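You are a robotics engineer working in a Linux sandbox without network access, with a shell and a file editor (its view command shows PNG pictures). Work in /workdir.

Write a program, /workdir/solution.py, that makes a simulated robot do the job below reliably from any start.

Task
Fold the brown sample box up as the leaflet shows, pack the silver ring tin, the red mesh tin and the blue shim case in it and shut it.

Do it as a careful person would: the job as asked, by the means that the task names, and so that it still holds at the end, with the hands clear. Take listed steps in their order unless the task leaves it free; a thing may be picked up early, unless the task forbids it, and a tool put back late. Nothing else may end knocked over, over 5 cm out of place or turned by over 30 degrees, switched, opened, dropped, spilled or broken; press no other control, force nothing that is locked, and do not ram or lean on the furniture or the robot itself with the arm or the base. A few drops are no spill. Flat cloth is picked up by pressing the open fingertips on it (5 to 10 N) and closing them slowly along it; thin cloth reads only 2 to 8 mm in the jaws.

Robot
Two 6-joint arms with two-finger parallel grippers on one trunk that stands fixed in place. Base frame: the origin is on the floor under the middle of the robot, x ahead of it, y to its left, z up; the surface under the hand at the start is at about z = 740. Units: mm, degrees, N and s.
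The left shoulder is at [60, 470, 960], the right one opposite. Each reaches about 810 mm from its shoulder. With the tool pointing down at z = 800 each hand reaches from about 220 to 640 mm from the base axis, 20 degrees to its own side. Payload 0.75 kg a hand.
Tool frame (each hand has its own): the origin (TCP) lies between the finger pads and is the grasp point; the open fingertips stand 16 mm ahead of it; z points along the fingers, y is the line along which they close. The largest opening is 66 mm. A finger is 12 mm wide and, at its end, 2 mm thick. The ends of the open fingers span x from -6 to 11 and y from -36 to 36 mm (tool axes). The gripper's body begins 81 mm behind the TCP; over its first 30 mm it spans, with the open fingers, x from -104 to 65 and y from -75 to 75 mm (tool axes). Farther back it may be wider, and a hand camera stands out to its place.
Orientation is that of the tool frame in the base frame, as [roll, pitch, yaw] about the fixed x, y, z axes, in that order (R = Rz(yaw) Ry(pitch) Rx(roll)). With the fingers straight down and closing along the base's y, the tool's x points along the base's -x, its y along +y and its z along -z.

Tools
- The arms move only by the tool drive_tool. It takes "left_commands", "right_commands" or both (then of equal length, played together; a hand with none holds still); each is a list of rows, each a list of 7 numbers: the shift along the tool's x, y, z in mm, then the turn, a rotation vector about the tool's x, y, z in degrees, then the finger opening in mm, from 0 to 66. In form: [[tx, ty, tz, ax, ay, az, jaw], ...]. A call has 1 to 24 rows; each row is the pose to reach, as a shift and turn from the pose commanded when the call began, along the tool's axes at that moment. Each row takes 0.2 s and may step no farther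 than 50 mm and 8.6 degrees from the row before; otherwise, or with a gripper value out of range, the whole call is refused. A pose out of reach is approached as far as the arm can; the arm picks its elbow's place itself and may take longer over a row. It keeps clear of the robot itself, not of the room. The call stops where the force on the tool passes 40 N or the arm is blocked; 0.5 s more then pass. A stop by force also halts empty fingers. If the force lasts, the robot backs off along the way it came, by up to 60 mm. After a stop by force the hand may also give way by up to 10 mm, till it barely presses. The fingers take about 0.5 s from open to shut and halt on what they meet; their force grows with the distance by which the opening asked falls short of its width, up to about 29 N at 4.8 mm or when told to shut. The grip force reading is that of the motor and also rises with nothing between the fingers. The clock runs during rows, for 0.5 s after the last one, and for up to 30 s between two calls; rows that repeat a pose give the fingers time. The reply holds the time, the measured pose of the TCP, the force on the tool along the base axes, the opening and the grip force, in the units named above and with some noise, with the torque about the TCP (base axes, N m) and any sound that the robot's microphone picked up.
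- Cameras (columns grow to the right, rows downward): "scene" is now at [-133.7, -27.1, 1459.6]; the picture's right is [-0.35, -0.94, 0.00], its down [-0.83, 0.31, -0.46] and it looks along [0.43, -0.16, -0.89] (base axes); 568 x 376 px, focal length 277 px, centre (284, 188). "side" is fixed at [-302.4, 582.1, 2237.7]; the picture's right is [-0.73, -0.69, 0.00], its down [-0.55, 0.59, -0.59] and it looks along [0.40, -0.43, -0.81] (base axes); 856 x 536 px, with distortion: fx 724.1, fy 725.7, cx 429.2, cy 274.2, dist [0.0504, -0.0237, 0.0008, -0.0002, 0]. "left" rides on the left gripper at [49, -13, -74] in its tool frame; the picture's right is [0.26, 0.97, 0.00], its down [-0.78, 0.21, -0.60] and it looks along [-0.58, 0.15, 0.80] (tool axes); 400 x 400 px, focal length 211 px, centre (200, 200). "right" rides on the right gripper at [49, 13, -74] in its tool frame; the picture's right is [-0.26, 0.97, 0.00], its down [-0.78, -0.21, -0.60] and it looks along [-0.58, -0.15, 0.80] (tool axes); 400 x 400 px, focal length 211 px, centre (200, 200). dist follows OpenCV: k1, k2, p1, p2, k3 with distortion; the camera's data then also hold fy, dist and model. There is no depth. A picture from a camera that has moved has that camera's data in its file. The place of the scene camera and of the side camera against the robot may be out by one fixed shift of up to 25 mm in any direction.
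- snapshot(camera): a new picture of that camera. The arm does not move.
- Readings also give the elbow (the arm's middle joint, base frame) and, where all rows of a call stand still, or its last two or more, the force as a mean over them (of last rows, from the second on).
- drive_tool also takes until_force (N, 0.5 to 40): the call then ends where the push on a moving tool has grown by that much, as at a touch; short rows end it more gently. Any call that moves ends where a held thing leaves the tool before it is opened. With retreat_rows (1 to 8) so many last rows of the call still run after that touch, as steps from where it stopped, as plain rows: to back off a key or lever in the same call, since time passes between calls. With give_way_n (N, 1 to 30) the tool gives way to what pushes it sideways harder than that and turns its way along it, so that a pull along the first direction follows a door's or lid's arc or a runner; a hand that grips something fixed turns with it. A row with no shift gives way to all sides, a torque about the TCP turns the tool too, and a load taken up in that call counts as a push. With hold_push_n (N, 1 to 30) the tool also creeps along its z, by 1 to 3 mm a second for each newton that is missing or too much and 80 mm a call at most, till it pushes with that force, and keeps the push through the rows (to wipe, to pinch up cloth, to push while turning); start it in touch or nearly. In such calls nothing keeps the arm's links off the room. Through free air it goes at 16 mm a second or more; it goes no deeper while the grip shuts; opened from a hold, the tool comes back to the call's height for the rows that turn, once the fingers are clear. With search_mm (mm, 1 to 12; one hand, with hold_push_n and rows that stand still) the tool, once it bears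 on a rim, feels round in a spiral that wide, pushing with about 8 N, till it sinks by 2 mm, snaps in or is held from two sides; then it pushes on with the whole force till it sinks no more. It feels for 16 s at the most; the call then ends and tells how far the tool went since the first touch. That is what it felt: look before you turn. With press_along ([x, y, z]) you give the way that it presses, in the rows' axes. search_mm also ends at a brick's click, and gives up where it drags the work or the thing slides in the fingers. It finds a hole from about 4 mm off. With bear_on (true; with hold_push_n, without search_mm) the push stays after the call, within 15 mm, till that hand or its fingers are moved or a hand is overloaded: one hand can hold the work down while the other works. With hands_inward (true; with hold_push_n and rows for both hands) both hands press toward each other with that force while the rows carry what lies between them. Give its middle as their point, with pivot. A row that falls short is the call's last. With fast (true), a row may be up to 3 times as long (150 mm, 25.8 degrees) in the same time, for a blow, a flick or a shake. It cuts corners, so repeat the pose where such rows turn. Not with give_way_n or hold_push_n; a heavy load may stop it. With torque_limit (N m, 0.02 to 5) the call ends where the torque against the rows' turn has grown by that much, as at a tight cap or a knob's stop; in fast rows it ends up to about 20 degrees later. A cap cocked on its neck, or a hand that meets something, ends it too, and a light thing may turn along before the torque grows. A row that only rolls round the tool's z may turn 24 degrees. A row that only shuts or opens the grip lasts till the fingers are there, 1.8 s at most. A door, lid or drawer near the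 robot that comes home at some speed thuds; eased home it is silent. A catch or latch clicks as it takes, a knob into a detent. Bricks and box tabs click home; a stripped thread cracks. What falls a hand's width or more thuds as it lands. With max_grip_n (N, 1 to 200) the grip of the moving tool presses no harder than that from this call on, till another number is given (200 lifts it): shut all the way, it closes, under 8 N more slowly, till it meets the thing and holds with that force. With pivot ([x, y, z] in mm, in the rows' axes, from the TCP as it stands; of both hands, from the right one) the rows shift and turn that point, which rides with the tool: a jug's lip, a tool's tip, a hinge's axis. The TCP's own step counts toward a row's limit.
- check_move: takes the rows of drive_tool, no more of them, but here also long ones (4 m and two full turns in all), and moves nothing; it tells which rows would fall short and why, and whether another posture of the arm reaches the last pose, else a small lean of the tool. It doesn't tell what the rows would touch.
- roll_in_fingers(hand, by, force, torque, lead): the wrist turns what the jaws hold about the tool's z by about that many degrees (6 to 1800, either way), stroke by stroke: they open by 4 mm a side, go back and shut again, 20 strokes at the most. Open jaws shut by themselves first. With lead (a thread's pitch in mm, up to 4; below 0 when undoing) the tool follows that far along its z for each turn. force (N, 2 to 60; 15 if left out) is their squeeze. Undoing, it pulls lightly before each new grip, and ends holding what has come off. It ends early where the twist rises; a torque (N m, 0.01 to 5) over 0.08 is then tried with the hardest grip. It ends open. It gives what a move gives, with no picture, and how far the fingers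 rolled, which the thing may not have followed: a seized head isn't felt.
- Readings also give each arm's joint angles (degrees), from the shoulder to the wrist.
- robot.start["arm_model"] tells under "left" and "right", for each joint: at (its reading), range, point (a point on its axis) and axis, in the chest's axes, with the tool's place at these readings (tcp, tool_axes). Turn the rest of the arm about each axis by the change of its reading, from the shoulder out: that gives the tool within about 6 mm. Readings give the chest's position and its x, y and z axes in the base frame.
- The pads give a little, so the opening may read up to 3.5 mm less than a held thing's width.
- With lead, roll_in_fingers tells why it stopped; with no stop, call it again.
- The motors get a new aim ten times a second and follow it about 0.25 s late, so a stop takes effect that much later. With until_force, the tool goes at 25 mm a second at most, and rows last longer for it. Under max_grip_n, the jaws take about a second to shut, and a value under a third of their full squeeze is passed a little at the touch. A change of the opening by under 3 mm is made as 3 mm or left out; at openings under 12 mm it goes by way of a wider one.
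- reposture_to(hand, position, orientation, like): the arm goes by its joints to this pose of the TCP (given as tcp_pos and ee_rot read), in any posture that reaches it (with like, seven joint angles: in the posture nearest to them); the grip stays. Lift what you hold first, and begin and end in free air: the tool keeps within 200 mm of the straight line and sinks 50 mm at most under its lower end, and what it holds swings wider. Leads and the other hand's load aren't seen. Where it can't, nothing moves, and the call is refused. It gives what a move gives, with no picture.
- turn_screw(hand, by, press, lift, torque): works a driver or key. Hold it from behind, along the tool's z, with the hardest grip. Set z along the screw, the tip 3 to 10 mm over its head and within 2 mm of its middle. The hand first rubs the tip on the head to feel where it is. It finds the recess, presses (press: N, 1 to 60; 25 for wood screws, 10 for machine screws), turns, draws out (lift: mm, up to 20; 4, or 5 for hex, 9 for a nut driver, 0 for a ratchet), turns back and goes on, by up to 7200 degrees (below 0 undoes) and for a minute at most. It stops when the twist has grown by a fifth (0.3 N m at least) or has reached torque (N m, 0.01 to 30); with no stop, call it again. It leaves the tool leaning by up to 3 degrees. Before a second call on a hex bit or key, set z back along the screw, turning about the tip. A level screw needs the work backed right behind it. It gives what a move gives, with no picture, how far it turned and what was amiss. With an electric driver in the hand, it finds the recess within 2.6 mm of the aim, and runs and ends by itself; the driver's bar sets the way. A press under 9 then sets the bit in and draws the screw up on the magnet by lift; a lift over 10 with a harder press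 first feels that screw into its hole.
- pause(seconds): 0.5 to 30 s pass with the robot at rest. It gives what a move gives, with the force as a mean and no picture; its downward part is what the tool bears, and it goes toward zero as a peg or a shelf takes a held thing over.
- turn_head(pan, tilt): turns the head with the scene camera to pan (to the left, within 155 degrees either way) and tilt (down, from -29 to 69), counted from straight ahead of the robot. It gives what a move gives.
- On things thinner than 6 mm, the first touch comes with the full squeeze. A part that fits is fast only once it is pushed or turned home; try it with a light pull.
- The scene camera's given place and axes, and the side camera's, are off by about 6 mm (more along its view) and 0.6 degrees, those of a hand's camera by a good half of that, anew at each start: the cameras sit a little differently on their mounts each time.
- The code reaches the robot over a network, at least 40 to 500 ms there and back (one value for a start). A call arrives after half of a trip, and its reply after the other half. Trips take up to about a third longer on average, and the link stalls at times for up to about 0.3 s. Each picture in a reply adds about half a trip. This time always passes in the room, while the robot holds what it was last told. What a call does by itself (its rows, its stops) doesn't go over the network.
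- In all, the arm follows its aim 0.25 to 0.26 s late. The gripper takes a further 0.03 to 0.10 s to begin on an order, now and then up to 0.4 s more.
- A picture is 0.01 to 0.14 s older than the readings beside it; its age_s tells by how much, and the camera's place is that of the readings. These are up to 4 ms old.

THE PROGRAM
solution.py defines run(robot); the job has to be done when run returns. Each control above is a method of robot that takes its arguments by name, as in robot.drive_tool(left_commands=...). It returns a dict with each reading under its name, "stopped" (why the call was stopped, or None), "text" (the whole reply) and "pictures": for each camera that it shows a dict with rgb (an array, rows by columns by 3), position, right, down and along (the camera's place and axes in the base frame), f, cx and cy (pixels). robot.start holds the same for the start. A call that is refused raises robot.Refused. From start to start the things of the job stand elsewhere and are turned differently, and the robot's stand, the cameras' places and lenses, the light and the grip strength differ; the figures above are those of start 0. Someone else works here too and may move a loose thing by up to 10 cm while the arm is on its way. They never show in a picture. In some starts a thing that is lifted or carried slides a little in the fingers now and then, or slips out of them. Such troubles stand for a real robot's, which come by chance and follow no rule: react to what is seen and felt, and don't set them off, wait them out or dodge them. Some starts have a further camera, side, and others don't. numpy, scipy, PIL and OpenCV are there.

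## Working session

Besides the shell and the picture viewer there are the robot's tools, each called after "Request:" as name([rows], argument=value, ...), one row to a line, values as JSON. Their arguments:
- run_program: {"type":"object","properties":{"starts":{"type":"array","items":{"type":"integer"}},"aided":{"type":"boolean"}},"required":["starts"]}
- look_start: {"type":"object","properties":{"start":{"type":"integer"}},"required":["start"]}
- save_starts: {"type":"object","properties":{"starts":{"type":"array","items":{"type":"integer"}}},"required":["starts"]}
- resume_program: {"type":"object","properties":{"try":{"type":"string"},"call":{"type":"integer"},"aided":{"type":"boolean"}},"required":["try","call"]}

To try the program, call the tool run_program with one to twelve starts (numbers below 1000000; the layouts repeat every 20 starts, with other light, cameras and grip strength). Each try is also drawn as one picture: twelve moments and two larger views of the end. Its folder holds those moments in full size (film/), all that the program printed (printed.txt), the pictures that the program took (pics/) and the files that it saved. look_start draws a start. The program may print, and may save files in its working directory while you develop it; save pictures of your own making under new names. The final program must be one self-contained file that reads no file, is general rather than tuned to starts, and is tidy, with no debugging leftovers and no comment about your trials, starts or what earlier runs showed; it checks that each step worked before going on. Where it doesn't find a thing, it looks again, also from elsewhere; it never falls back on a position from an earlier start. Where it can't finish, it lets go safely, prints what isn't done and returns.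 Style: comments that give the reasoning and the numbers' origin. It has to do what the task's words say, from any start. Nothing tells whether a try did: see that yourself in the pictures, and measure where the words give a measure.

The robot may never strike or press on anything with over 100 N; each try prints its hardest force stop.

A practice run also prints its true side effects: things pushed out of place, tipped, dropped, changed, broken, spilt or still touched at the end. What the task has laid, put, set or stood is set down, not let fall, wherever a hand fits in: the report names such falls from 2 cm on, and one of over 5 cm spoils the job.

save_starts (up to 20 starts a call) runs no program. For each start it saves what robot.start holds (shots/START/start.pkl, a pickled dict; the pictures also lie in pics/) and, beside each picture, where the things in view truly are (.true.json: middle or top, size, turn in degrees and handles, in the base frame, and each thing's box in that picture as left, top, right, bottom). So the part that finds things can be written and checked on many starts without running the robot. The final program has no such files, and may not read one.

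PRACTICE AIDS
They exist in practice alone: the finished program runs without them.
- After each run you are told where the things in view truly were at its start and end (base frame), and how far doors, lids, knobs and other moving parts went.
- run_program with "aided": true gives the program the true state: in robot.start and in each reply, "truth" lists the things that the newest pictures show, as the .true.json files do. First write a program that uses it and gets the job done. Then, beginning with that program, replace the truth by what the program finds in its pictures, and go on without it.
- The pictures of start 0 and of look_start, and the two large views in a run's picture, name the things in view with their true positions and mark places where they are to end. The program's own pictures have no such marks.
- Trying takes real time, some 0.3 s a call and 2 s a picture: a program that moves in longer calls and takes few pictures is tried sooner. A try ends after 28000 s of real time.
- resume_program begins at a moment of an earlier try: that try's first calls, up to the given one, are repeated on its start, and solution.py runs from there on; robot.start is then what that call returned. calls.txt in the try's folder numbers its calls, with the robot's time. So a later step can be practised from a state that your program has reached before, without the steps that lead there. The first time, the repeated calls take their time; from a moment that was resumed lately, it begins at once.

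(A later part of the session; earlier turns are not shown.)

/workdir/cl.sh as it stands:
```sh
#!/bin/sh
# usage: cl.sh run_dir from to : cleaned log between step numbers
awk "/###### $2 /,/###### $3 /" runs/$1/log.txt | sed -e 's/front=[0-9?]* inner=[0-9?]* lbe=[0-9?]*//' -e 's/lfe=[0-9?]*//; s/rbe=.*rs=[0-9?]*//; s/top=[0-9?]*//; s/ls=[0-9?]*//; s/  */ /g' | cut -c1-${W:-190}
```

```bash
cd /workdir && grep -n "def behind" -A75 src/*.py | cut -d- -f3- | head -130
```

```text
src/66_fold.py:55:    def behind(box, name, along, axes, finger, newtons=0.0):
        """Pose in which the outer finger bears on a panel of `box`, 12 mm short of its edge. While the
        panel is flatter than the finger, its edge rides on the finger's face and wedges it outward; so the
        finger then reaches up to 5 mm farther under, and pushes square to its own face."""
        outward, way, normal = turn(Z, box.yaw) @ PANELS[name].way, box.way(name), box.normal(name)
        slope = 85 - np.degrees(np.arcsin(-axes[:, 2] @ outward))
        flatter = slope - 120 - wrap(heading([way @ outward, way[2]]) - 120)
        if flatter > 0:
            way, normal = cos(slope) * outward + sin(slope) * Z, cos(slope) * Z - sin(slope) * outward
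        point = box.on(name, PANELS[name].width, along, -CARD / 2) - (12 + np.clip(flatter / 3, 0, 5)) * way
        point[2] = max(point[2], TABLE + 3 + 5 * abs(axes[2, 0]))
        return tip_at(point, axes, FOLD_JAW, finger, newtons * normal)

    @staticmethod
    def opened(pose, finger, jaw):
        """The pose with another opening, one finger staying where it is."""
        return tip_at(pose.tip(finger), pose.axes, jaw, finger)

    def fold_over(self, arm, name, along, hand, stages, seconds=SETTING_TIME, pin=None):
        """Take a started fold through stages of (crease angles, force on the panel, the hand's lean), and
        hold it at the last while the creases set. They spring back by two fifths, so a wall has to go to
        about 140 degrees to stay upright. `hand` gives the axes and the finger for a lean. `pin` is what
        holds the box down, if that has to wait until the finger is in place."""
        rig, box, (_, newtons, lean) = self.rig, self.box, stages[0]
        path = [self.behind(box, name, along, *hand(lean))]
        for angles, next_newtons, next_lean in stages[1:]:
            steps = box.folding(angles)
            path += [self.behind(between, name, along, *hand(lean + (next_lean - lean) * k / len(steps)),
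                                 newtons + (next_newtons - newtons) * min(k / 4, 1))
                     for k, between in enumerate(steps, 1)]
            box, newtons, lean = steps[-1], next_newtons, next_lean
        outward = turn(Z, box.yaw) @ PANELS[name].way
        if pin:
            finger = hand(lean)[1]
            wide = self.opened(path[0], finger, OPEN)
            edge = self.box.but(base=0, **{name: 0}).on(name, PANELS[name].width, along)
            # On the bench the tip would stick short of its place, so it comes in as high as the edge allows.
            high = wide.but(np.clip(edge[2] - TABLE - 25, 0, 8) * Z)
            self.travel(arm, high.but(((edge - high.tip(finger)) @ outward + 10) * outward), step=10)
            rig.move(arm, high, high, step=8)
            rig.settle(arm)
            rig.move(arm, wide, step=4)
            show(arm, "under")
            pin()
            show(arm, "pinned")
            path[:0] = [self.opened(wide, finger, jaw) for jaw in (60, 55, 50, 45)]
        else:
            self.travel(arm, path[0].but(14 * outward), height=path[0].p[2] + 30, step=8)
        rig.move(arm, *path, path[-1], step=8)
        show(arm, "folded")
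        if pin:
            rig.lean_in(arm, box.normal(name))
            show(arm, "homed")
        rig.pause(seconds)
        show(arm, "held")
        # The finger follows the panel back, so that it does not flick the box away.
        eased = max(0.45 * box.angles[name], self.box.angles[name] - 5)
        back = [self.behind(between, name, along, *hand(lean)) for between in box.folding({name: eased}, 10)]
        rig.move(arm, *back, back[-1].but(10 * outward + 30 * Z), step=12)
        show(arm, "released")
        self.box = self.box.sprung(stages[-1][0])

    def raise_side(self, arm):
        """Fold up the side wall on this arm's side. At 68 degrees or more its ears lie flat enough to be
        swung in; it is stood quite upright after that."""
        name, s, holder = f"{arm.name} side", arm.side, self.other(arm)
        self.to_folding_place("sides")
        self.hold(holder, [(-15, -25 * s)], 24, 6 * level(self.box.yaw + 90 * s))
        self.measure(arm, {name: (0, 100)}, 0, 110 * s)
        self.start_fold(arm, name, -15, *self.across_hinge(name, s, 45), [({name: 45}, 5.5)], {name: (0, 60)})
        self.fold_over(arm, name, -15, partial(self.across_hinge, name, s), [({}, 0, 45), ({name: 140}, 9, 45)])
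        # The ears ride on the base meanwhile, which leaves them bent back a little.
        self.box = self.box.but(**{f"{arm.name} {end} ear": -12 for end in ("front", "back")})
        self.measure(arm, {name: (0, 110)}, 0, 90 * s)
        self.let_go(holder)
        if self.box.angles[name] < 68:

src/66_fold.py:255:        def behind_front(box, newtons):
            angle = max(box.angles["front"], 55)
            u, _, height = box.local(box.on("front", 43, 0, -CARD / 2)) - 11 * vec(-cos(angle), 0, sin(angle))
            return self.at_front(u, max(height, 5), 20, OPEN, -1, (newtons * sin(angle), newtons * cos(angle)))
        boxes = [self.box] + self.box.folding({"front": 85})
        path = [behind_front(box, min(3 * k, 4.5)) for k, box in enumerate(boxes)]
        overhang = max(0, (path[0].tip(-1) - self.box.on("inner", 43)) @ level(self.box.yaw))
        self.travel(arm, path[0].but(-(overhang + 15) * level(self.box.yaw)), height=TABLE + 110, step=10)
        rig.move(arm, *path, path[-1], step=8)
        show(arm, "up")
        rig.pause(SETTING_TIME)
        show(arm, "up")
        back = [behind_front(box, 0) for box in boxes[-1].folding({"front": 45}, 10)]
        rig.move(arm, *back, back[-1].but(-10 * level(self.box.yaw)), back[-1].but(70 * Z), step=12)
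        self.box = self.box.sprung({"front": 90})
        self.measure(arm, {"front": (10, 90), "top": (30, 90)}, -70, -40)
        if self.box.angles["front"] < 40:
            raise Trouble("the front wall does not stay up")

    def caliper(self, box, gap, newtons):
        """The inner fingertip pushing on the inner wall, the outer one `gap` behind the front wall,
        whose crease takes 0.2 N m."""
        rolled = box.angles["top"] + box.angles["inner"]
        outer = box.local(box.on("front", np.interp(rolled, (100, 180), (31, 14)), 0, -CARD / 2))
        inner = box.local(box.on("inner", 32, 0, -CARD / 2))
        lean = min(heading((inner - outer)[::2]), 27)
        outermost = min(outer[0], box.local(box.on("top", 0, 0, -CARD / 2))[0])
        push = newtons * box.normal("inner") @ turn(Z, box.yaw)
        if gap <= 0:
            push[0] = min(push[0] + (200 - push[0] * inner[2] + push[2] * (inner[0] + 69)) / outer[2], 4)
        return self.at_front(inner[0], inner[2], lean, (inner[0] - outermost) / cos(lean) + gap, 1, push[::2])

    def lock_front(self):
        """Roll the inner wall down over the ears between the two fingers, in stages of (crease angles, the
        outer finger's gap, the push), and lock it. The tabs' click is the sign that they are home. A sound
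        can be missed, so having twice brought them over their slots and pressed them in counts as well."""
        rig, arm, box = self.rig, self.right, self.box
        self.travel(arm, self.caliper(box, 12, 0).but(-12 * box.normal("inner")), height=TABLE + 110, step=10)
        for (front, top, inner), gap, newtons in (((70, 78, 10), 8, 3.5), ((90, 67, 8), 0, 2.5), ((90, 88, 14), 0, 6),
                                                  ((90, 94, 42), 0, 8)):
            steps = box.folding({"front": front, "top": top, "inner": inner})
            rig.move(arm, *[self.caliper(between, gap, newtons) for between in steps], step=8, max_grip_n=200)
            show(arm, "roll")
            box = steps[-1]
            if inner < 12:
                rig.home_in(arm)
        self.tight_pinches += self.click_home()
        if not rig.clicks and self.tight_pinches < 2:
            raise Trouble("the tabs did not click home")

    def click_home(self):
        """The tabs scrape over the base, which takes a pinch at the very foot of the wall. Pushed down
        while the pinch eases, they catch in their slots; a press on the top drives them home. Tells whether
```

```bash
cd /workdir && sed -n 1,54p src/66_fold.py; sed -n 108,160p src/66_fold.py; cat dev/harness.py | head -150
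```

```text
    # ---- folding

    def across_hinge(self, name, finger, lean, sideways=0.0):
        """Tool axes for work on a panel with a level hinge, `finger` being the outer, lower
        one. `lean` tips the hand outward, `sideways` along the hinge. Gives axes and finger."""
        outward = self.box.yaw + heading(PANELS[name].way)
        return turn(level(outward), sideways) @ tool(outward - 90 * finger, lean, outward), finger

    def kink(self, arm, name, along, axes, finger, stages):
        """Start a fold on flat card. No fingertip fits under it, so one is stood on the bench, pushed
        against the cut edge and swung up: friction takes the edge along. A stage holds the angles to which
        the creases bend and the lifting force that takes (a crease's 0.2 N m over the panel's width)."""
        rig, flat = self.rig, self.box.but(**dict.fromkeys(stages[0][0], 0.0))
        # The inner wall is taken between its tabs, where it is 3 mm narrower.
        outward, width = flat.way(name), PANELS[name].width - 3 * (name == "inner")

        def at(box, shift, force=NO_FORCE):
            return tip_at(box.on(name, width, along) + shift, axes, FOLD_JAW, finger, force)
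        beside = at(flat, 5 * outward + (2 * abs(axes[2, 1]) + 5 * abs(axes[2, 0]) - CARD / 2) * Z)
        self.travel(arm, beside.but(9 * Z), height=min(TABLE + 100, arm.aim.p[2]))
        rig.settle(arm)
        rig.move(arm, beside.but(-2 * Z), step=3)
        show(arm, "bench")
        # The touch shows at what height the readings put the bench.
        level_error = (arm.true_pose().tip(finger)[2] - TABLE - CARD / 2) * Z
        # The push builds up while the tip is kept down, so that it cannot ride up onto the card.
        path = [at(flat, level_error, -f * EDGE_PUSH * outward - down * Z) for f, down in
                zip((0.1, 0.2, 0.3, 0.4, 0.5, 0.6, 0.7, 0.85, 1, 1, 1, 1), (4, 5, 5, 5, 5, 5, 5, 5, 5, 5, 3, 1))]
        box, lift = flat, 0.0
        for (angles, next_lift), shares in zip(stages, (np.linspace(0.1, 1, 17) ** 1.6, np.linspace(0.15, 1, 7))):
            for f in shares:
                bent = box.but(**{crease: box.angles[crease] * (1 - f) + f * angle for crease, angle in angles.items()})
                up = lift + (next_lift - lift) * min(4 * f, 1)
                path.append(at(bent, level_error, up * bent.normal(name) - EDGE_PUSH * bent.way(name)))
            box, lift = bent, next_lift
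        rig.play({arm: path})
        show(arm, "kinked")
        rig.pause(3)
        clear = path[-1].but(force=NO_FORCE)
        rig.move(arm, clear, beside.but(10 * outward).at_height(clear.p[2]), step=6)
        show(arm, "let go")
        self.box = self.box.sprung(stages[-1][0])

    def start_fold(self, arm, name, along, axes, finger, stages, ranges):
        """Kink a panel until its edge is 13 mm up, so that a finger can surely get under it."""
        for tries_left in (3, 2, 1, 0):
            if self.box.on(name, PANELS[name].width)[2] > TABLE + 13:
                return
            if not tries_left:
                raise Trouble(f"the {name} did not come up")
            self.kink(arm, name, along, axes, finger, stages)
            self.measure(arm, ranges, *self.box.local(self.box.on(name, 0, along))[:2])

    @staticmethod
        rig.pause(seconds)
        show(arm, "held")
        # The finger follows the panel back, so that it does not flick the box away.
        eased = max(0.45 * box.angles[name], self.box.angles[name] - 5)
        back = [self.behind(between, name, along, *hand(lean)) for between in box.folding({name: eased}, 10)]
        rig.move(arm, *back, back[-1].but(10 * outward + 30 * Z), step=12)
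        show(arm, "released")
        self.box = self.box.sprung(stages[-1][0])

    def raise_side(self, arm):
        """Fold up the side wall on this arm's side. At 68 degrees or more its ears lie flat enough to be
        swung in; it is stood quite upright after that."""
        name, s, holder = f"{arm.name} side", arm.side, self.other(arm)
        self.to_folding_place("sides")
        self.hold(holder, [(-15, -25 * s)], 24, 6 * level(self.box.yaw + 90 * s))
        self.measure(arm, {name: (0, 100)}, 0, 110 * s)
        self.start_fold(arm, name, -15, *self.across_hinge(name, s, 45), [({name: 45}, 5.5)], {name: (0, 60)})
        self.fold_over(arm, name, -15, partial(self.across_hinge, name, s), [({}, 0, 45), ({name: 140}, 9, 45)])
        # The ears ride on the base meanwhile, which leaves them bent back a little.
        self.box = self.box.but(**{f"{arm.name} {end} ear": -12 for end in ("front", "back")})
        self.measure(arm, {name: (0, 110)}, 0, 90 * s)
        self.let_go(holder)
        if self.box.angles[name] < 68:
            raise Trouble(f"the {name} does not stand")

    def straighten_side(self, arm):
        """Folding the ears pushes the side out, which lifts them; a nudge stands it up again."""
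        name = f"{arm.name} side"
        hand = partial(self.across_hinge, name, arm.side)
        self.fold_over(arm, name, -15, hand, [({}, 0, 35), ({name: 95}, 3.5, 35)], 2)

    def against_ear(self, arm, name, angle, face, lean, newtons=0.0):
        """Shut fingers against the outside of an ear at this angle. Pushed high up, the ear
        would tip the side wall in and dig into the base; so the hand leans out, the tip
        touches low and far from the hinge, and it slides a little inward and up as it goes."""
        box, done = self.box.but(**{name: angle}), np.clip((angle - 50) / 80, 0, 1)
        normal = unit(box.normal(name) * (1, 1, 0))
        contact = box.on(name, PANELS[name].width - 12 - 7 * done, 0, -CARD / 2)
        contact[2] = TABLE + 14 + 9 * done
        tilt = lean * level(heading(arm.shoulder - contact))
        tilt = tilt - normal * max(20 + tilt @ normal, 0) * (1 - done)
        # The hand turns with the ear, but only over the range that the wrist's roll has room for.
        facing = self.box.but(**{name: max(angle, 0)}).normal(name)
        axes = tool(heading(facing) + face, np.linalg.norm(tilt), heading(tilt))
        pose = tip_at(contact, axes, 0, force=newtons * normal)
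        points = finger_points(pose)
        return pose.but(-((points[points[:, 2] < TABLE + 42] - contact) @ normal).max() * normal)

    def swing_ear(self, arm, name, angle):
        """Sweep an ear round to this angle, from a little outside where it stands, and hold it there."""
        rig, start = self.rig, self.box.angles[name]
        angles = np.linspace(start - 22, angle, 2 + int((angle - start + 22) / 6))
        (lean, face), path = self.choose(arm, product((0, 8, 16, 24, 32), (0, 180)), lambda lean, face: [
"""dev harness: logs calls, saves pictures with beliefs and truth, checkpoints"""
import sys,os,pickle,time,traceback,builtins
sys.path.insert(0,'/workdir/dev')
import numpy as np, sol
from sol import *
np.set_printoptions(precision=1,suppress=True,linewidth=220)
NAMES={'left side':'left side','right side':'right side','left front ear':'left front ear','right front ear':'right front ear','left back ear':'left back ear','right back ear':'right back ear','front wall':'front','wall top':'top','inner wall':'inner','back wall':'back','lid':'lid','left lid wing':'left wing','right lid wing':'right wing','tuck flap':'flap','lid flap':'flap','flap':'flap'}
S={}
def note(*a):
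    a=[round(float(x),2) if isinstance(x,(float,np.floating)) else x for x in a]
    builtins.print(f"[{S['P'].n}]" if 'P' in S else '',*a,file=open('log.txt','a'))
sol.note=note
class Proxy:
    def __init__(s,robot,n=0,T=None):
        s.r=robot;s.n=n;s.start=robot.start;s.Refused=robot.Refused;s.T=T or {};s.age={};s.eat(robot.start);s.last=robot.start;s.tag=''
    def eat(s,r):
        for t in r.get('truth',[]) or []: k=t['name'].replace('brown sample box ','');k=NAMES.get(k,k);s.T[k]=t;s.age[k]=s.n
    def __getattr__(s,name):
        f=getattr(s.r,name)
        def call(**kw):
            r=f(**kw);s.n+=1;s.eat(r)
            if name=='snapshot':
                j=S['job'];c=kw['camera'];arm={'left':j.left,'right':j.right}.get(c)
                pickle.dump(dict(cam=c,shot=r['pictures'][c],camera=arm and arm.camera(),read=arm and arm.read,opening=arm and arm.opening,hands=[a.true_pose() for a in j.rig.arms],box=j.box,T=s.T,age=s.age,n=s.n,tag=sys._getframe(2).f_code.co_name+'<'+sys._getframe(3).f_code.co_name),open(f'snap{s.n:04d}.pkl','wb'))
            else:
                if 'left_tcp_pos' in r: s.last=r
                extra=[l[:150] for l in r.get('text','').split('\n') if l and not l.startswith(('time_s','left_','right_','chest','head pan','left joints','right joints','truth','stops so'))]
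                if extra and name!='check_move': note('  !!',name,extra)
                j=S.get('job')
                if j: pickle.dump((s.n,name,[(a.joints,a.going,a.trim,a.commanded,a.aim) for a in j.rig.arms],{k:v for k,v in r.items() if k not in('text','pictures','truth')},s.T),open('calls.pkl','ab'))
            return r
        return call
def truth_angles(): return {k:t['now'] for k,t in S['P'].T.items() if 'now' in t}
def ang():
    P=S['P'];b=P.T.get('brown sample box')
    if not b: return ''
    short=lambda n:''.join(w[0] for w in n.split()) if ' ' in n else n
    return f"T{[int(c) for c in b['centre']]} {b['yaw']+90:.0f} t{b['tilt']} "+' '.join(f"{short(k)}={t['now']:.0f}"+('' if P.age.get(k)==P.n else '?') for k,t in sorted(P.T.items()) if 'now' in t and abs(t['now'])>1.5)
def show(arm,*tag):
    j=S['job'];R=turn(Z,j.box.yaw);p=arm.true_pose()
    note(*tag,arm.name[0],'tip',j.box.local(p.tip()),'err',(p.tip()-arm.aim.but(jaw=arm.opening).tip())@R,'F',vec(*j.rig.reply[arm.name+'_wrist_force'])@R,'jaw',arm.opening,ang())
sol.show=show;sol.ang=ang;sol.truth_angles=truth_angles;sol.S=S
def save(name):
    j=S['job'];P=S['P'];r=j.rig.robot;j.rig.robot=None;unchunk(j)
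    pickle.dump((j,P.n,P.T),open(f'state_{name}.pkl','wb'));j.rig.robot=r;note('=== saved',name,'call',P.n,'t',P.last['time_s'],ang())
def play(robot,stages,state=None,at=None):
    if state:
        j,n,T=pickle.load(open(state,'rb'))
        j.rig.__dict__.setdefault('clicks',0)
        if at:
            f=open(f'/workdir/runs/{at[0]}/calls.pkl','rb')
            while True:
                n,_,arms,reply,T=pickle.load(f)
                if n==at[1]: break
            for a,v in zip(j.rig.arms,arms): a.joints,a.going,a.trim,a.commanded,a.aim=v
            j.rig.take(reply)
        P=S['P']=Proxy(robot,n,T);j.rig.robot=P
    else:
        P=S['P']=Proxy(robot);j=Job(P)
    S['job']=j
    try:
        for st in stages:
            if callable(st): st(j);save(st.__name__.strip('<>'))
            else: eval('j.'+st+('' if '(' in st else '()'),{**vars(sol),'j':j});save(''.join(c for c in st if c.isalnum() or c=='_'))
    except Exception: note(traceback.format_exc()[-900:]);note(ang())
sol.debug=lambda *a:None
sol.save=save
def chunked(j,n=2,names=(),finger=0,minlen=12):
    """play long single-arm paths n rows at a time, logging"""
    rig=j.rig;old=type(rig).play
    def play(paths,**o):
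        L=max(map(len,paths.values()))
        if L<minlen or sys._getframe(1).f_code.co_name=='travel': return old(rig,paths,**o)
        for k in range(0,L,n):
            old(rig,{a:p[k:k+n] or p[-1:] for a,p in paths.items()},**o)
            t=truth_angles()
            for a in paths: note(k,a.name[0],[t.get(m) for m in names],j.box.local(a.true_pose().tip(finger)),'aim',j.box.local(a.aim.tip(finger)),a.aim.force@turn(Z,j.box.yaw),'F',vec(*rig.reply[a.name+'_wrist_force'])@turn(Z,j.box.yaw),a.opening)
    rig.play=play
def unchunk(j): j.rig.__dict__.pop('play',None)
def whole(robot,first=0,last=99,state=None,cheat=False,tries=4,at=None,extra=()):
    """steps first..last (inclusive) with retries; state_sNN.pkl is saved after step NN"""
    S['cheat']=cheat
    def stage(k):
        def f(j):
            name,step,*args=j.steps()[k];note('######',k,name);j.persist(step,*args,tries=tries)
        f.__name__=f's{k:02d}';return f
    play(robot,[stage(k) for k in range(first,min(last,17)+1)]+list(extra),state,at)
def more_views(slants=(30,)):
    """data collection: extra views after each measure / in-place gauge"""
    old=Job.gauge
    def gauge(j,picture,ranges):
        f=sys._getframe(1);arm=f.f_locals['arm'];before=j.box;old(j,picture,ranges)
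        if f.f_code.co_name=='measure': t,d=j.box.point(f.f_locals['u'],f.f_locals['v'],20),f.f_locals['distance'];sl=slants
        elif 'top' in ranges: t,d,sl=j.box.point(-120,-50,20),180,(0,)+tuple(slants)
        else: return
        n0=S['P'].n;ns=[]
        for s in sl:
            try: j.look_from(arm,t,d,s);ns.append(S['P'].n)
            except Trouble as e: note('extra view',e)
        pickle.dump((n0,ns,before,ranges,truth_angles()),open('gauges.pkl','ab'))
    Job.gauge=gauge
def slips(plan):
    """emulate slips: plan = list of (fraction of the level way, or None) per carry"""
    old=Rig.play;plan=list(plan)
    def play(rig,paths,resumes=5,**o):
        if sys._getframe(1).f_code.co_name=='carry' and plan:
            f=plan.pop(0)
            if f is not None:
                (arm,path),=paths.items();k=max(1,int(f*len(path)));j=S['job']
                old(rig,{arm:path[:k]});old(rig,{arm:[path[k-1].but(jaw=min(66,arm.opening+12))]*3});old(rig,{arm:[path[k-1]]*3})
                note('SLIP at',j.box.local(arm.true_pose().tip()),[(t['centre'],t.get('tilt')) for n,t in S['P'].T.items() if n in [i.name for i in j.items]])
                raise Stopped('slip')
        return old(rig,paths,resumes,**o)
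    Rig.play=play
```

Request:
resume_program(try="runs/077_start55", call=137, aided=true)

```text
start 55: the program ran to its end; ended at 339 s after 13 calls; force stops 0; side effects: sample box is still touched; picture: runs/078_start55/film.png
truly, at the start (base frame, mm): brown sample box middle [394.0, -175.0, 741.0], turned -110.0 degrees; silver ring tin middle [281.0, 9.0, 749.0], turned -98.0 degrees; brown sample box inside top [395.0, -175.0, 743.0], turned -110.0 degrees; red mesh tin middle [260.0, -428.0, 749.0], turned -96.0 degrees; blue shim case middle [504.0, 41.0, 749.0], turned -83.0 degrees; brown sample box left front ear middle [344.0, -37.0, 741.0], turned to -0.0 degrees (shut 90.0, open 0.0); brown sample box inner wall middle [262.0, -127.0, 741.0], turned to 0.0 degrees (shut 90.0, open 0.0); brown sample box wall top middle [285.0, -135.0, 741.0], turned to -0.0 degrees (shut 90.0, open 0.0); brown sample box front wall middle [308.0, -144.0, 741.0], turned to -0.0 degrees (shut 90.0, open 0.0); brown sample box right side middle [355.0, -281.0, 741.0], turned to 0.0 degrees (shut 90.0, open 0.0); brown sample box left side middle [432.0, -68.0, 741.0], turned to 0.0 degrees (shut 90.0, open 0.0); brown sample box right back ear middle [440.0, -311.0, 741.0], turned to 0.0 degrees (shut 90.0, open 0.0); brown sample box right front ear middle [268.0, -250.0, 741.0], turned to -0.0 degrees (shut 90.0, open 0.0); brown sample box right lid wing middle [527.0, -332.0, 741.0], turned to 0.0 degrees (shut 90.0, open 0.0); brown sample box back wall middle [479.0, -205.0, 741.0], turned to -0.0 degrees (shut 90.0, open 0.0); brown sample box left back ear middle [516.0, -99.0, 741.0], turned to 0.0 degrees (shut 90.0, open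 0.0)
truly, at the end (base frame, mm): brown sample box middle [404.0, -101.0, 741.0], turned -93.0 degrees; silver ring tin middle [255.0, 101.0, 749.0], turned -67.0 degrees; brown sample box inside top [406.0, -101.0, 743.0], turned -93.0 degrees; red mesh tin middle [260.0, -428.0, 749.0], turned -96.0 degrees; blue shim case middle [333.0, 103.0, 749.0], turned -90.0 degrees; brown sample box left side middle [410.0, 5.0, 757.0], turned to 45.4 degrees (shut 90.0, open 0.0); brown sample box right side middle [400.0, -194.0, 763.0], turned to 87.2 degrees (shut 90.0, open 0.0); brown sample box front wall middle [314.0, -96.0, 742.0], turned to 0.0 degrees (shut 90.0, open 0.0); brown sample box left front ear middle [317.0, 10.0, 757.0], turned to 0.0 degrees (shut 90.0, open 0.0); brown sample box right front ear middle [307.0, -196.0, 763.0], turned to -14.7 degrees (shut 90.0, open 0.0); brown sample box wall top middle [289.0, -95.0, 742.0], turned to -0.0 degrees (shut 90.0, open 0.0); brown sample box back wall middle [495.0, -106.0, 741.0], turned to 0.0 degrees (shut 90.0, open 0.0); brown sample box left back ear middle [500.0, 0.0, 757.0], turned to 0.0 degrees (shut 90.0, open 0.0); brown sample box right back ear middle [488.0, -204.0, 763.0], turned to -14.7 degrees (shut 90.0, open 0.0); brown sample box inner wall middle [265.0, -94.0, 742.0], turned to -0.0 degrees (shut 90.0, open 0.0); brown sample box lid middle [580.0, -110.0, 741.0], turned to -0.0 degrees (shut 90.0, open 0.0)
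truly, parts that move: brown sample box left front ear turns from 90 (shut) to 0 (open) degrees: -0 at the start, -0 to -0 on the way, 0 at the end; brown sample box inner wall turns from 90 (shut) to 0 (open) degrees: 0 at the start, 0 to 0 on the way, -0 at the end; brown sample box wall top turns from 90 (shut) to 0 (open) degrees: -0 at the start, -0 to -0 on the way, -0 at the end; brown sample box front wall turns from 90 (shut) to 0 (open) degrees: -0 at the start, -0 to -0 on the way, 0 at the end; brown sample box right side turns from 90 (shut) to 0 (open) degrees: 0 at the start, 0 to 147.3 on the way, 87.2 at the end; brown sample box left side turns from 90 (shut) to 0 (open) degrees: 0 at the start, 0 to 86.3 on the way, 45.4 at the end; brown sample box right back ear turns from 90 (shut) to 0 (open) degrees: 0 at the start, -31.4 to 0.1 on the way, -14.7 at the end; brown sample box right front ear turns from 90 (shut) to 0 (open) degrees: -0 at the start, -31.4 to 0.1 on the way, -14.7 at the end
```

```bash
cd /workdir && cut -c1-220 runs/078_start55/log.txt | head -50; ./cl.sh runs/077_start55 3 3 | cut -c1-200 | head -60
```

```text
[137] arrived [-13.6 133.    3.9] l tip [-13.6 119.4  17.6] err [ 1.4 -0.1  0.5] F [-5.1  3.8  4.2] jaw 38.8 T[405, -102, 741] -3 t0 ls=18 rbe=-15 rfe=-15 rs=87
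[138] 0 l [18.5] [-13.  120.7   2.9] aim [-15.  119.6   3. ] [0. 0. 0.] F [-6.1  6.3  3.5] 39.1
[139] 2 l [33.7] [-15.1 116.4  13.6] aim [-15.  117.4  12.6] [-0.  -2.9  3.4] F [ 3.1  1.  -6.2] 39.4
[140] 4 l [48.2] [-17.1 111.9  21.6] aim [-15.  114.6  21.7] [-0.  -6.3  6.5] F [  4.9   1.1 -13. ] 39.7
[141] 6 l [64.2] [-17.5 105.8  26.7] aim [-15.  109.5  26.4] [-0.  -7.5  4.9] F [  2.2   5.1 -11.4] 39.7
[142] 8 l [85.5] [-19.8  95.9  33.3] aim [-15.  103.4  29.8] [ 0.  -8.5  3.1] F [-0.1  6.5 -4. ] 39.4
[143] 10 l [85.6] [-19.9  95.7  33.4] aim [-15.  103.4  29.8] [ 0.  -8.5  3.1] F [ 0.2  5.9 -4.8] 39.7
[143] folded l tip [-19.9  81.8  47.6] err [-4.9 -7.4  3.6] F [ 0.2  5.9 -4.8] jaw 39.7 T[404, -101, 741] -3 t0 ls=86 rbe=-15 rfe=-15 rs=87
[144] held l tip [-20.   81.4  47.8] err [-5.  -7.8  3.8] F [ 0.3  4.6 -5.4] jaw 39.7 T[404, -101, 741] -3 t0 ls=86 rbe=-15 rfe=-15 rs=87
[145] 0 l [78.8] [-20.4  99.5  31.5] aim [-15.  105.7  28.6] [ 0.  -4.2  1.5] F [ 7.1 -3.8 -3.8] 39.1
[146] 2 l [62.8] [-18.4 107.4  27.5] aim [-15.  108.   27.4] [0. 0. 0.] F [ 4.6 -3.2 -5. ] 39.1
[147] 4 l [46.6] [-16.  115.1  23.3] aim [-15.  115.6  20.6] [0. 0. 0.] F [-0.5 -1.9  1.3] 38.8
[148] 6 l [45.4] [-16.4 120.4  21.9] aim [-15.  120.7  23. ] [0. 0. 0.] F [ 6.3 -4.4 -6.3] 38.8
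[149] 8 l [45.4] [-16.2 126.2  42.4] aim [-15.  127.3  43. ] [0. 0. 0.] F [ 5.  -5.2 -4.6] 38.8
[149] released l tip [-16.2 112.4  56.1] err [-1.2 -0.8 -1. ] F [ 5.  -5.2 -4.6] jaw 38.8 T[404, -101, 741] -3 t0 ls=45 rbe=-15 rfe=-15 rs=87
[149] === saved exp call 149 t 338.8 T[404, -101, 741] -3 t0 ls=45 rbe=-15 rfe=-15 rs=87awk: fatal: cannot open file `runs/runs/077_start55/log.txt' for reading: No such file or directory
```

```bash
cd /workdir && cat cl.sh; ./cl.sh 077_start55 3 3 | cut -c1-200 | head -70; sed -n 130,145p runs/077_start55/calls.txt | cut -c1-200
```

```text
#!/bin/sh
# usage: cl.sh run_dir from to : cleaned log between step numbers
awk "/###### $2 /,/###### $3 /" runs/$1/log.txt | sed -e 's/front=[0-9?]* inner=[0-9?]* lbe=[0-9?]*//' -e 's/lfe=[0-9?]*//; s/rbe=.*rs=[0-9?]*//; s/top=[0-9?]*//; s/ls=[0-9?]*//; s/  */ /g' | cut -c1-${W:-190}
[121] ###### 3 the left side
130 301.1 s drive_tool
131 306.5 s drive_tool
132 308.1 s drive_tool
133 311.7 s pause
134 314.5 s drive_tool
135 319.9 s drive_tool
136 321.9 s drive_tool
137 322.0 s snapshot
138 327.3 s drive_tool
139 332.1 s drive_tool
140 341.7 s pause
141 345.1 s drive_tool
142 350.6 s drive_tool
143 351.9 s drive_tool
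144 352.0 s snapshot
145 355.9 s drive_tool
```

```bash
cd /workdir && awk '/###### 3 /,0' runs/077_start55/log.txt | cut -c1-210 | head -70
```

```text
[121] ###### 3 the left side
[125] locate [ 1.1 -0.8  0.4] [ 399.9 -101.    -3.3] 0.97 154 T[405, -102, 741] -3 t0 rbe=-15 rfe=-15 rs=87
[125] gauge {'left side': (0, 2, 0.0)}  1
[125] locate [ 0.6  0.6 -0.1] [ 399.9 -100.4   -3.4] 0.97 155 T[405, -102, 741] -3 t0 rbe=-15 rfe=-15 rs=87
[130] bench l tip [-14.2 124.9  15. ] err [ 0.8 -0.2  1.5] F [-7.   3.9  4.7] jaw 38.8 T[405, -102, 741] -3 t0 rbe=-15 rfe=-15 rs=87
[132] kinked l tip [-14.9 114.   36.5] err [ 0.1  6.5 -9.1] F [-1.1 16.4 -0.3] jaw 40.3 T[405, -102, 741] -3 t0 ls=28 rbe=-15 rfe=-15 rs=87
[134] let go l tip [-15.8 135.8  42.5] err [-0.8  0.7 -3.1] F [ 7.2 -6.  -5. ] jaw 38.8 T[405, -102, 741] -3 t0 ls=18 rbe=-15 rfe=-15 rs=87
[137] locate [-0.3 -0.5  0.1] [ 399.6 -100.8   -3.2] 0.96 128 T[405, -102, 741] -3 t0 ls=18 rbe=-15 rfe=-15 rs=87
[137] gauge {'left side': (22, 18, 18.1)}  1
[137] locate [-0.  -0.1  0. ] [ 399.6 -100.9   -3.2] 0.96 129 T[405, -102, 741] -3 t0 ls=18 rbe=-15 rfe=-15 rs=87
[139] folded l tip [-29.2  48.   29.2] err [-14.2  -6.8  -7.4] F [-3.8  4.7  3.7] jaw 38.8 T[406, -103, 741] -4 t0 ls=9 rbe=-15 rfe=-15 rs=87
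[140] held l tip [-29.3  47.1  29. ] err [-14.3  -7.7  -7.5] F [-1.7  2.3  2.7] jaw 38.8 T[406, -103, 741] -4 t0 ls=9 rbe=-15 rfe=-15 rs=87
[141] released l tip [-16.6 102.2  69.8] err [-1.6 -0.4 -2.6] F [ 6.2 -5.8 -5. ] jaw 38.8 T[406, -103, 741] -4 t0 ls=9 rbe=-15 rfe=-15 rs=87
[144] locate [ 1.9 -0.9 -1.1] [ 401.5 -101.9   -4.3] 0.64 119 T[406, -103, 741] -4 t0 ls=9 rbe=-15 rfe=-15 rs=87
[144] gauge {'left side': (85, 10, 9.4)}  1
[144] locate [ 1.5  0.  -0.2] [ 401.5 -101.8   -4.4] 0.87 132 T[406, -103, 741] -4 t0 ls=9 rbe=-15 rfe=-15 rs=87
[147] TROUBLE raise_side the left side does not stand T[406, -101, 742] -4 t0 ls=9 rbe=-15 rfe=-15 rs=87
[151] locate [-1.   2.3  0.1] [400.5 -99.6  -4.2] 0.88 131 T[407, -100, 741] -4 t0 ls=9 rbe=-15 rfe=-15 rs=87
[151] gauge {'left side': (10, 12, 9.4)}  1
[151] locate [ 0.6  0.1 -0.4] [400.4 -99.5  -4.2] 0.88 130 T[407, -100, 741] -4 t0 ls=9 rbe=-15 rfe=-15 rs=87
[156] bench l tip [-14.2 125.4  15.4] err [0.8 0.3 1.9] F [-6.9  5.9  7. ] jaw 39.4 T[407, -100, 741] -4 t0 ls=10 rbe=-15 rfe=-15 rs=87
[158] kinked l tip [-41.3  95.   28.9] err [-26.3 -12.5 -16.9] F [  3.3   1.9 -11.2] jaw 40.3 T[406, -100, 741] -4 t0 ls=44 rbe=-15 rfe=-15 rs=87
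[160] let go l tip [-15.8 134.9  43.6] err [-0.8 -0.1 -2.2] F [ 8.  -5.2 -5.4] jaw 39.4 T[407, -99, 741] -4 t0 ls=24 rbe=-15 rfe=-15 rs=87
[163] locate [1.6 0.6 0.1] [402.1 -98.9  -4.2] 0.8 106 T[407, -99, 741] -4 t0 ls=24 rbe=-15 rfe=-15 rs=87
[163] gauge {'left side': (22, 25, 23.7)}  1
[163] locate [-0.   0.4 -0.4] [402.  -98.9  -4.1] 0.85 107 T[407, -99, 741] -4 t0 ls=24 rbe=-15 rfe=-15 rs=87
[163] travel fold_over 1 25
[166] folded l tip [-30.2  46.9  28.2] err [-15.2  -7.9  -8.3] F [-5.7  7.6  3.6] jaw 38.8 T[409, -103, 741] -7 t0 ls=28 rbe=-15 rfe=-15 rs=87
[167] held l tip [-29.9  45.7  28.2] err [-14.9  -9.1  -8.3] F [-4.2  4.5  3. ] jaw 38.8 T[409, -102, 741] -7 t0 ls=28 rbe=-15 rfe=-15 rs=87
[168] released l tip [-15.8 102.6  68.8] err [-0.8 -0.  -3.5] F [ 7.3 -6.6 -5.9] jaw 38.8 T[409, -102, 741] -7 t0 ls=28 rbe=-15 rfe=-15 rs=87
[171] locate [ 2.7 -2.  -2.5] [ 404.7 -100.9   -6.6] 0.56 107 T[409, -102, 741] -7 t0 ls=28 rbe=-15 rfe=-15 rs=87
[171] gauge {'left side': (85, 29, 28.3)}  2
[171] locate [ 1.3 -0.1 -0.4] [ 404.5 -101.    -6.6] 0.79 107 T[409, -102, 741] -7 t0 ls=28 rbe=-15 rfe=-15 rs=87
[174] TROUBLE raise_side the left side does not stand T[410, -100, 742] -7 t0 ls=28 rbe=-15 rfe=-15 rs=87
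[180] slid l tip [-65.9  68.    3.2] err [-3.5  1.  -0.6] F [ 6.7 -4.3  3.8] jaw 0.0 T[400, -95, 741] -1 t0 ls=28 rbe=-15 rfe=-15? rs=87?
[180] slid r tip [141.7 -36.    4.6] err [-2.2  2.3  0.8] F [-5.  -7.4  5.7] jaw 0.0 T[400, -95, 741] -1 t0 ls=28 rbe=-15 rfe=-15? rs=87?
[185] locate [-0.4  2.4  0.6] [393.6 -95.7  -0.4] 0.96 126 T[400, -96, 742] 0 t0 ls=28 rbe=-15 rfe=-15 rs=87
[190] locate [2.4 1.4 0.1] [395.9 -94.3  -0.3] 0.78 104 T[401, -95, 741] 0 t0 ls=28 rbe=-15 rfe=-15 rs=87
[190] gauge {'left side': (29, 30, 28.3)}  1
[190] locate [ 0.5  0.7 -0.5] [394.9 -94.6  -0.2] 0.78 112 T[401, -95, 741] 0 t0 ls=28 rbe=-15 rfe=-15 rs=87
[192] folded l tip [-27.6  50.2  28.5] err [-12.6  -4.6  -8. ] F [-5.5  7.5  3.7] jaw 39.1 T[403, -99, 741] -3 t0 ls=28 rbe=-15 rfe=-15 rs=87
[193] held l tip [-27.7  48.8  28.5] err [-12.7  -6.   -8. ] F [-2.8  4.1  1.9] jaw 39.1 T[403, -99, 741] -3 t0 ls=28 rbe=-15 rfe=-15 rs=87
[194] released l tip [-16.2 102.1  70.1] err [-1.2 -0.6 -2.2] F [ 5.3 -6.1 -5.4] jaw 39.1 T[403, -99, 741] -3 t0 ls=28 rbe=-15 rfe=-15 rs=87
[197] locate [ 3.5 -2.9 -2.7] [398.4 -97.5  -2.9] 0.54 103 T[403, -99, 741] -3 t0 ls=28 rbe=-15 rfe=-15 rs=87
[197] gauge {'left side': (85, 28, 28.3)}  2
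[197] locate [ 1.7 -0.1 -0.6] [398.  -97.6  -2.9] 0.79 104 T[403, -99, 741] -3 t0 ls=28 rbe=-15 rfe=-15 rs=87
[200] TROUBLE raise_side the left side does not stand T[404, -97, 742] -3 t0 ls=28 rbe=-15 rfe=-15 rs=87
[204] locate [-0.4  0.1  0.3] [397.6 -97.5  -2.6] 0.8 113 T[403, -97, 741] -3 t0 ls=28 rbe=-15 rfe=-15 rs=87
[204] gauge {'left side': (28, 28, 28.3)}  1
[204] locate [-0.  -2.6  0.1] [ 397.6 -100.1   -1.9] 0.72 109 T[403, -97, 741] -3 t0 ls=28 rbe=-15 rfe=-15 rs=87
[206] folded l tip [-29.   48.4  28.4] err [-14.   -6.4  -8.1] F [-5.4  7.   3.4] jaw 39.1 T[403, -97, 741] -3 t0 ls=21 rbe=-15 rfe=-15 rs=87
[207] held l tip [-29.   47.3  28.8] err [-14.   -7.5  -7.7] F [-2.8  4.   2.2] jaw 39.1 T[403, -97, 741] -3 t0 ls=21 rbe=-15 rfe=-15 rs=87
[208] released l tip [-16.1 101.5  69.7] err [-1.1 -1.1 -2.6] F [ 6.2 -6.5 -5.9] jaw 39.1 T[403, -97, 741] -3 t0 ls=21 rbe=-15 rfe=-15 rs=87
[211] locate [ 1.9  4.3 -1. ] [399.5 -95.8  -2.9] 0.6 112 T[403, -97, 741] -3 t0 ls=21 rbe=-15 rfe=-15 rs=87
[211] gauge {'left side': (85, 21, 20.8)}  2
[211] locate [ 1.8 -0.1 -0.2] [398.8 -95.9  -2.8] 0.82 106 T[403, -97, 741] -3 t0 ls=21 rbe=-15 rfe=-15 rs=87
[214] TROUBLE raise_side the left side does not stand T[404, -96, 742] -3 t0 ls=21 rbe=-15 rfe=-15 rs=87
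[214] Traceback (most recent call last):
  File "/workdir/dev/harness.py", line 63, in play
    if callable(st): st(j);save(st.__name__.strip('<>'))
                     ~~^^^
  File "/workdir/dev/harness.py", line 85, in f
    name,step,*args=j.steps()[k];note('######',k,name);j.persist(step,*args,tries=tries)
                                                       ~~~~~~~~~^^^^^^^^^^^^^^^^^^^^^^^^
  File "/workdir/dev/sol.py", line 1142, in persist
    return step(*arguments)
  File "/workdir/dev/sol.py", line 1770, in raise_side
    raise Trouble(f"the {name} does not stand")
sol.Trouble: the left side does not stand
```

```bash
cd /workdir && grep -n "fold_over" src/*.py; grep -n "def travel" -A42 src/60_job.py; grep -n "def move" -A22 src/20_arm.py; sed -n 1,140p src/68_lid.py
```

```text
src/66_fold.py:73:    def fold_over(self, arm, name, along, hand, stages, seconds=SETTING_TIME, pin=None):
src/66_fold.py:125:        self.fold_over(arm, name, -15, partial(self.across_hinge, name, s), [({}, 0, 45), ({name: 140}, 9, 45)])
src/66_fold.py:137:        self.fold_over(arm, name, -15, hand, [({}, 0, 35), ({name: 95}, 3.5, 35)], 2)
src/68_lid.py:125:                self.fold_over(arm, name, along, hand, stages, seconds, pin)
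52:    def travel(self, arm, pose, height=CRUISE, step=25.0):
53-        """Up, across and down to a pose. If that way comes near the box, the room or the
54-        other hand, it is taken higher or its middle is pushed aside."""
55-        other = self.other(arm)
56-        busy, things = cKDTree(other.bulk(other.aim)), cKDTree(self.obstacles())
57-
58-        def crowding(p):
59-            """Grows as the hand comes within 20 mm of the things or 28 mm of the other hand."""
60-            bulk = arm.bulk(p)
61-            return max(0, 8 - min(arm.room(p), clearance(busy, bulk) - 20, clearance(things, bulk) - 12,
62-                                  10 + arm.spare(p))) ** 2
63-        best = (np.inf, None)
64-        for detour, (aside, more) in enumerate(product(range(5), (0, 45, 90))):
65-            start, over = (arm.aloft(p, height + more) for p in (arm.aim, pose))
66-            across = arm.swing(start, over)
67-            if aside:
68-                middle = across[len(across) // 2]
69-                middle = middle.but((-60 * X, 50 * Y * arm.side, vec(330, -170, middle.p[2]) - middle.p,
70-                                     vec(-60, 90 * arm.side, 30))[aside - 1])
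71-                across = arm.swing(start, middle) + arm.swing(middle, over)
72-            up = arm.between(arm.aim, start, 25) if start is not arm.aim else []
73-            down = arm.between(over, pose, step)
74-            # Near its ends a way may have to be tight, so only what lies between them is weighed.
75-            cost = 25 * detour + sum(map(crowding, up[1:] + across + arm.between(over, pose, 25)[:-2]))
76-            best = min(best, (cost, up + self.rig.line(arm, across, 40, start) + down), key=lambda b: b[0])
77-            if best[0] <= 25 * (detour + 1):
78-                break
79-        if detour: note("travel", sys._getframe(1).f_code.co_name, detour, best[0])
80-        self.rig.play({arm: best[1] + [pose]})
81-
82-    def go_home(self, arm):
83-        """Park the hand. At home its commanded pose is made exact again, if a stop has left it in doubt."""
84-        if np.linalg.norm(arm.aim.p - self.home(arm).p) > 1:
85-            self.travel(arm, self.home(arm))
86-        if not arm.pinned:
87-            self.rig.pin(arm, self.home(arm))
88-
89-    def back_off(self):
90-        """Ease off, let go, draw the fingers back the way they point and go home."""
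91-        for arm in (self.right, self.left):
92-            if arm.aim.p[2] < CRUISE + 50:
93-                loose = arm.aim.but(jaw=min(arm.opening + 12, OPEN), force=NO_FORCE)
94-                back = max((loose.but(-50 * loose.axes[:, 2]), loose.but(50 * Z)), key=lambda p: min(arm.spare(p), 0))
300:    def move(self, arm, *poses, step=25.0, **options):
301-        """Straight moves through these poses, `step` mm a row."""
302-        self.play({arm: self.line(arm, poses, step)}, **options)
303-
304-    def settle(self, arm, tolerance=1.2):
305-        """In free air: correct the command if the readings show the hand off its aim. A joint
306-        that fell short is led farther; one that ran past is turned round against its friction."""
307-        for _ in range(2):
308-            if np.linalg.norm(arm.true_pose().tip() - arm.aim.but(jaw=arm.opening).tip()) < tolerance:
309-                return
310-            error = arm.joints - arm.read
311-            error[np.abs(error) < 0.1] = 0
312-            arm.trim = arm.trim + np.where(error * arm.going > 0, 0.7 * error, 0) * (1, 1, 1, 0.4, 1, 0.4)
313-            arm.going = np.where(error != 0, np.sign(error), arm.going)
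314-            self.play({arm: [arm.aim] * 2})
315-
316-    def home_in(self, arm, tolerance=1.5):
317-        """Against a springy load: lead the joints by what they fall short of their aim."""
318-        for _ in range(2):
319-            if np.linalg.norm(arm.true_pose().tip() - arm.aim.but(jaw=arm.opening).tip()) < tolerance:
320-                return
321-            arm.trim = arm.trim + np.clip(0.8 * (arm.joints - arm.read), -1, 1) * (1, 1, 1, 0.4, 1, 0)
322-            self.play({arm: [arm.aim] * 2})

    # ---- the lid

    @staticmethod
    def on_front(box, height, jaw, aside=0):
        """The right hand astride the locked front wall, upright or leant `aside` to the right."""
        yaw = box.yaw + (-90 if aside else 90)
        return tip_at(box.point(-65.7, -15 - aside, height), tool(yaw, aside, box.yaw - 90), jaw)

    def drag(self, goal):
        """Take the tray by its locked front wall and slide it to a place, within the same limits as a
        slide."""
        rig, arm = self.rig, self.right
        for mm, degrees in ((12, 4.5), (9, 3.5), (11, 4), (12, 4.5), (12, 4.5)):
            self.find_box(arm)
            if self.box.near(goal, mm, degrees):
                return
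            self.travel(arm, self.on_front(self.box, 28, 34), step=12)
            rig.move(arm, *[arm.aim.but(jaw=0)] * 2, max_grip_n=15)
            places = np.linspace(self.box.place, goal, 12)
            rig.move(arm, *[self.on_front(self.box.but(place), 28, 0) for place in places])
            rig.home_in(arm)
            show(arm, "dragged")
            self.box = self.box.but(goal)
            self.release_tray()
        raise Trouble("the tray could not be slid into reach")

    @staticmethod
    def astride_lid(arm, finger, lean, edge, box, newtons=0.0, jaw=OPEN, overlap=12):
        """Open fingers astride the lid's side edge, `edge` from its middle, with `finger` behind it."""
        along = -sin(lean) * level(box.yaw + 90 * arm.side) - cos(lean) * Z
        axes = fork_axes(along, arm.side * finger * np.cross(box.way("lid"), along))
        tip = box.on("lid", 85, arm.side * edge, -CARD / 2) + overlap * along
        tip[2] = max(tip[2], TABLE + 2)
        return tip_at(tip, axes, jaw, finger, newtons * box.normal("lid"))

    def fork_for_lid(self, arm, edge, overlap, boxes):
        """Chooses how the hand is to take the lid through these states of the box, `overlap` along its
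        finger from the tip; gives the function for its poses."""
        outward = level(self.box.yaw + 90 * arm.side)

        def path(finger, lean):
            fork = partial(self.astride_lid, arm, finger, lean, edge)
            ups = [fork(box, overlap=overlap) for box in boxes]
            return [ups[0].but(26 * outward), *ups, fork(boxes[0], jaw=16)]
        option, _ = self.choose(arm, product((1, -1), (48, 42, 36, 30)), path)
        note("fork", option)
        return partial(self.astride_lid, arm, *option, edge, overlap=overlap)

    def grip_tray(self, aside=0):
        """Hold the tray by its front wall with the right hand; leant aside, that leaves the left one more
        room."""
        pose = self.on_front(self.box, 28, 34, aside)
        self.travel(self.right, pose.but(-30 * pose.axes[:, 2]))
        self.rig.move(self.right, pose, pose, step=8)
        self.rig.move(self.right, *[pose.but(jaw=0)] * 2, max_grip_n=22)

    def release_tray(self):
        arm = self.right
        loose = arm.aim.but(jaw=30, force=NO_FORCE)
        self.rig.move(arm, loose, loose, loose, loose.but(-45 * loose.axes[:, 2]), step=10)

    def crease_back(self):
        """Fold the back wall up and lay it back. The right hand rocks the tray up by 10 degrees about its
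        front edge, which lifts the lid off the bench for a finger to get under it. The crease then keeps
        the lid about 12 degrees up, so that a finger also gets under the wings and the flap, which are too
        narrow to be kinked by friction."""
        self.drag(self.station("flap"))
        rig, arm, box = self.rig, self.left, self.box
        outward, ups = level(box.yaw + 90), box.but(back=6).folding({"back": 90, "lid": 7}, 5)
        self.grip_tray()
        # The tray may shift by 6 mm as it is rocked, so the finger reaches well under the wing.
        fork = self.fork_for_lid(arm, 121.7, 27, ups)
        upright, edge, tilt = self.right.aim, box.point(-70.5, 0), turn(-outward, 10)
        rig.move(self.right, Pose(edge + tilt @ (upright.p - edge), tilt @ upright.axes, 0), step=3)
        show(self.right, "tilted")
        under = fork(box.but(back=6))
        self.travel(arm, under.but(28 * outward + 25 * Z))
        rig.move(arm, under.but(22 * outward), under, step=10)
        show(arm, "under")
        rig.move(self.right, upright.but(force=-3 * Z), step=3)
        show(arm, "lowered")
        rig.move(arm, *[fork(b, min(k / 2, 2.2)) for k, b in enumerate(ups)])
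        show(arm, "raised")
        downs = [fork(b, np.interp(b.angles["back"], (30, 50), (-1.5, 0)), 16, overlap=12)
                 for b in ups[-1].folding({"back": 4, "lid": 0}, 6)]
        rig.move(arm, *downs, downs[-1])
        show(arm, "laid back")
        free = fork(box.but(back=5), 0, 50, overlap=12)
        rig.move(arm, free, free, free, free.but(30 * outward + 10 * Z))
        show(arm, "released")
        self.release_tray()
        self.go_home(self.right)
        self.box = box.but(back=12)
        self.measure(arm, {"back": (0, 50)}, 150, 60, 220)
        if self.box.angles["back"] < 7:
            raise Trouble("the lid does not stand off the bench")

    def plan_tab(self, arm, name, alongs, spots):
        """How the hand is to fold a wing or the flap, and where the other one pins the lid."""
        outward = turn(Z, self.box.yaw) @ PANELS[name].way
        (along, sideways, lean, finger), work = self.choose(
            arm, product(alongs, (0, -12, 12, -24, 24), (48, 42, 36), (1, -1)), lambda along, sideways, lean, finger: [
                self.behind(self.box.but(**{name: a}), name, along, *self.across_hinge(name, finger, lean, sideways))
                .but(out * outward) for a, out in ((25, 30), (25, 0), (60, 0), (110, 0), (160, 0))])
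        note(name, along, sideways, lean, finger)
        ways = [[self.box.point(*spot, CARD)] for spot in spots]
        pose = self.pressing_pose(self.other(arm), ways, (25, 32, 40, 18), work)
        return along, partial(self.across_hinge, name, finger, sideways=sideways), lean, pose

    def fold_tab(self, arm, name, station, alongs, spots, pushes, seconds, least):
        """Fold a wing or the flap by `pushes` of (angle, force), and farther if it then rests under `least`."""
        holder, ranges = self.other(arm), {"back": (0, 27), name: (0, 120)}
        if not self.box.near(self.station(station), 12, 4.5):
            self.go_home(self.left)
            self.drag(self.station(station))
        for more in (0, 5, 15):
            self.go_home(holder)
            # With the lid pressed flat, the set of the back crease rocks the tray up.
            self.box = self.box.but(base=self.box.angles["back"], **{name: max(self.box.angles[name], 25)})
            along, hand, lean, pose = self.plan_tab(arm, name, alongs, spots)
            stages = [({}, 3, lean)] + [({name: angle + more}, newtons, lean) for angle, newtons in pushes]
            pin = partial(self.press, holder, pose, 28, 6 * turn(Z, self.box.yaw) @ PANELS[name].way, 45)
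            try:
                self.fold_over(arm, name, along, hand, stages, seconds, pin)
            finally:
                self.box = self.box.but(base=0)
            self.lift_off(holder)
            self.go_home(holder)
            self.measure(arm, ranges, *PANELS[name].hinge[:2], slant=10)
            if self.box.angles[name] >= least:
                return
        raise Trouble(f"the {name} does not stay up")

    def fold_wing(self, arm):
        """A wing has to rest at 86 degrees or more to pass inside the side wall; held at 154, it rests at
        about 94."""
        self.fold_tab(arm, f"{arm.name} wing", "flap" if arm is self.left else "lid", (0,),
                      ((180, 5 * arm.side), (195, 0)), [(70, 7.5), (154, 6)], SETTING_TIME, 86)
```

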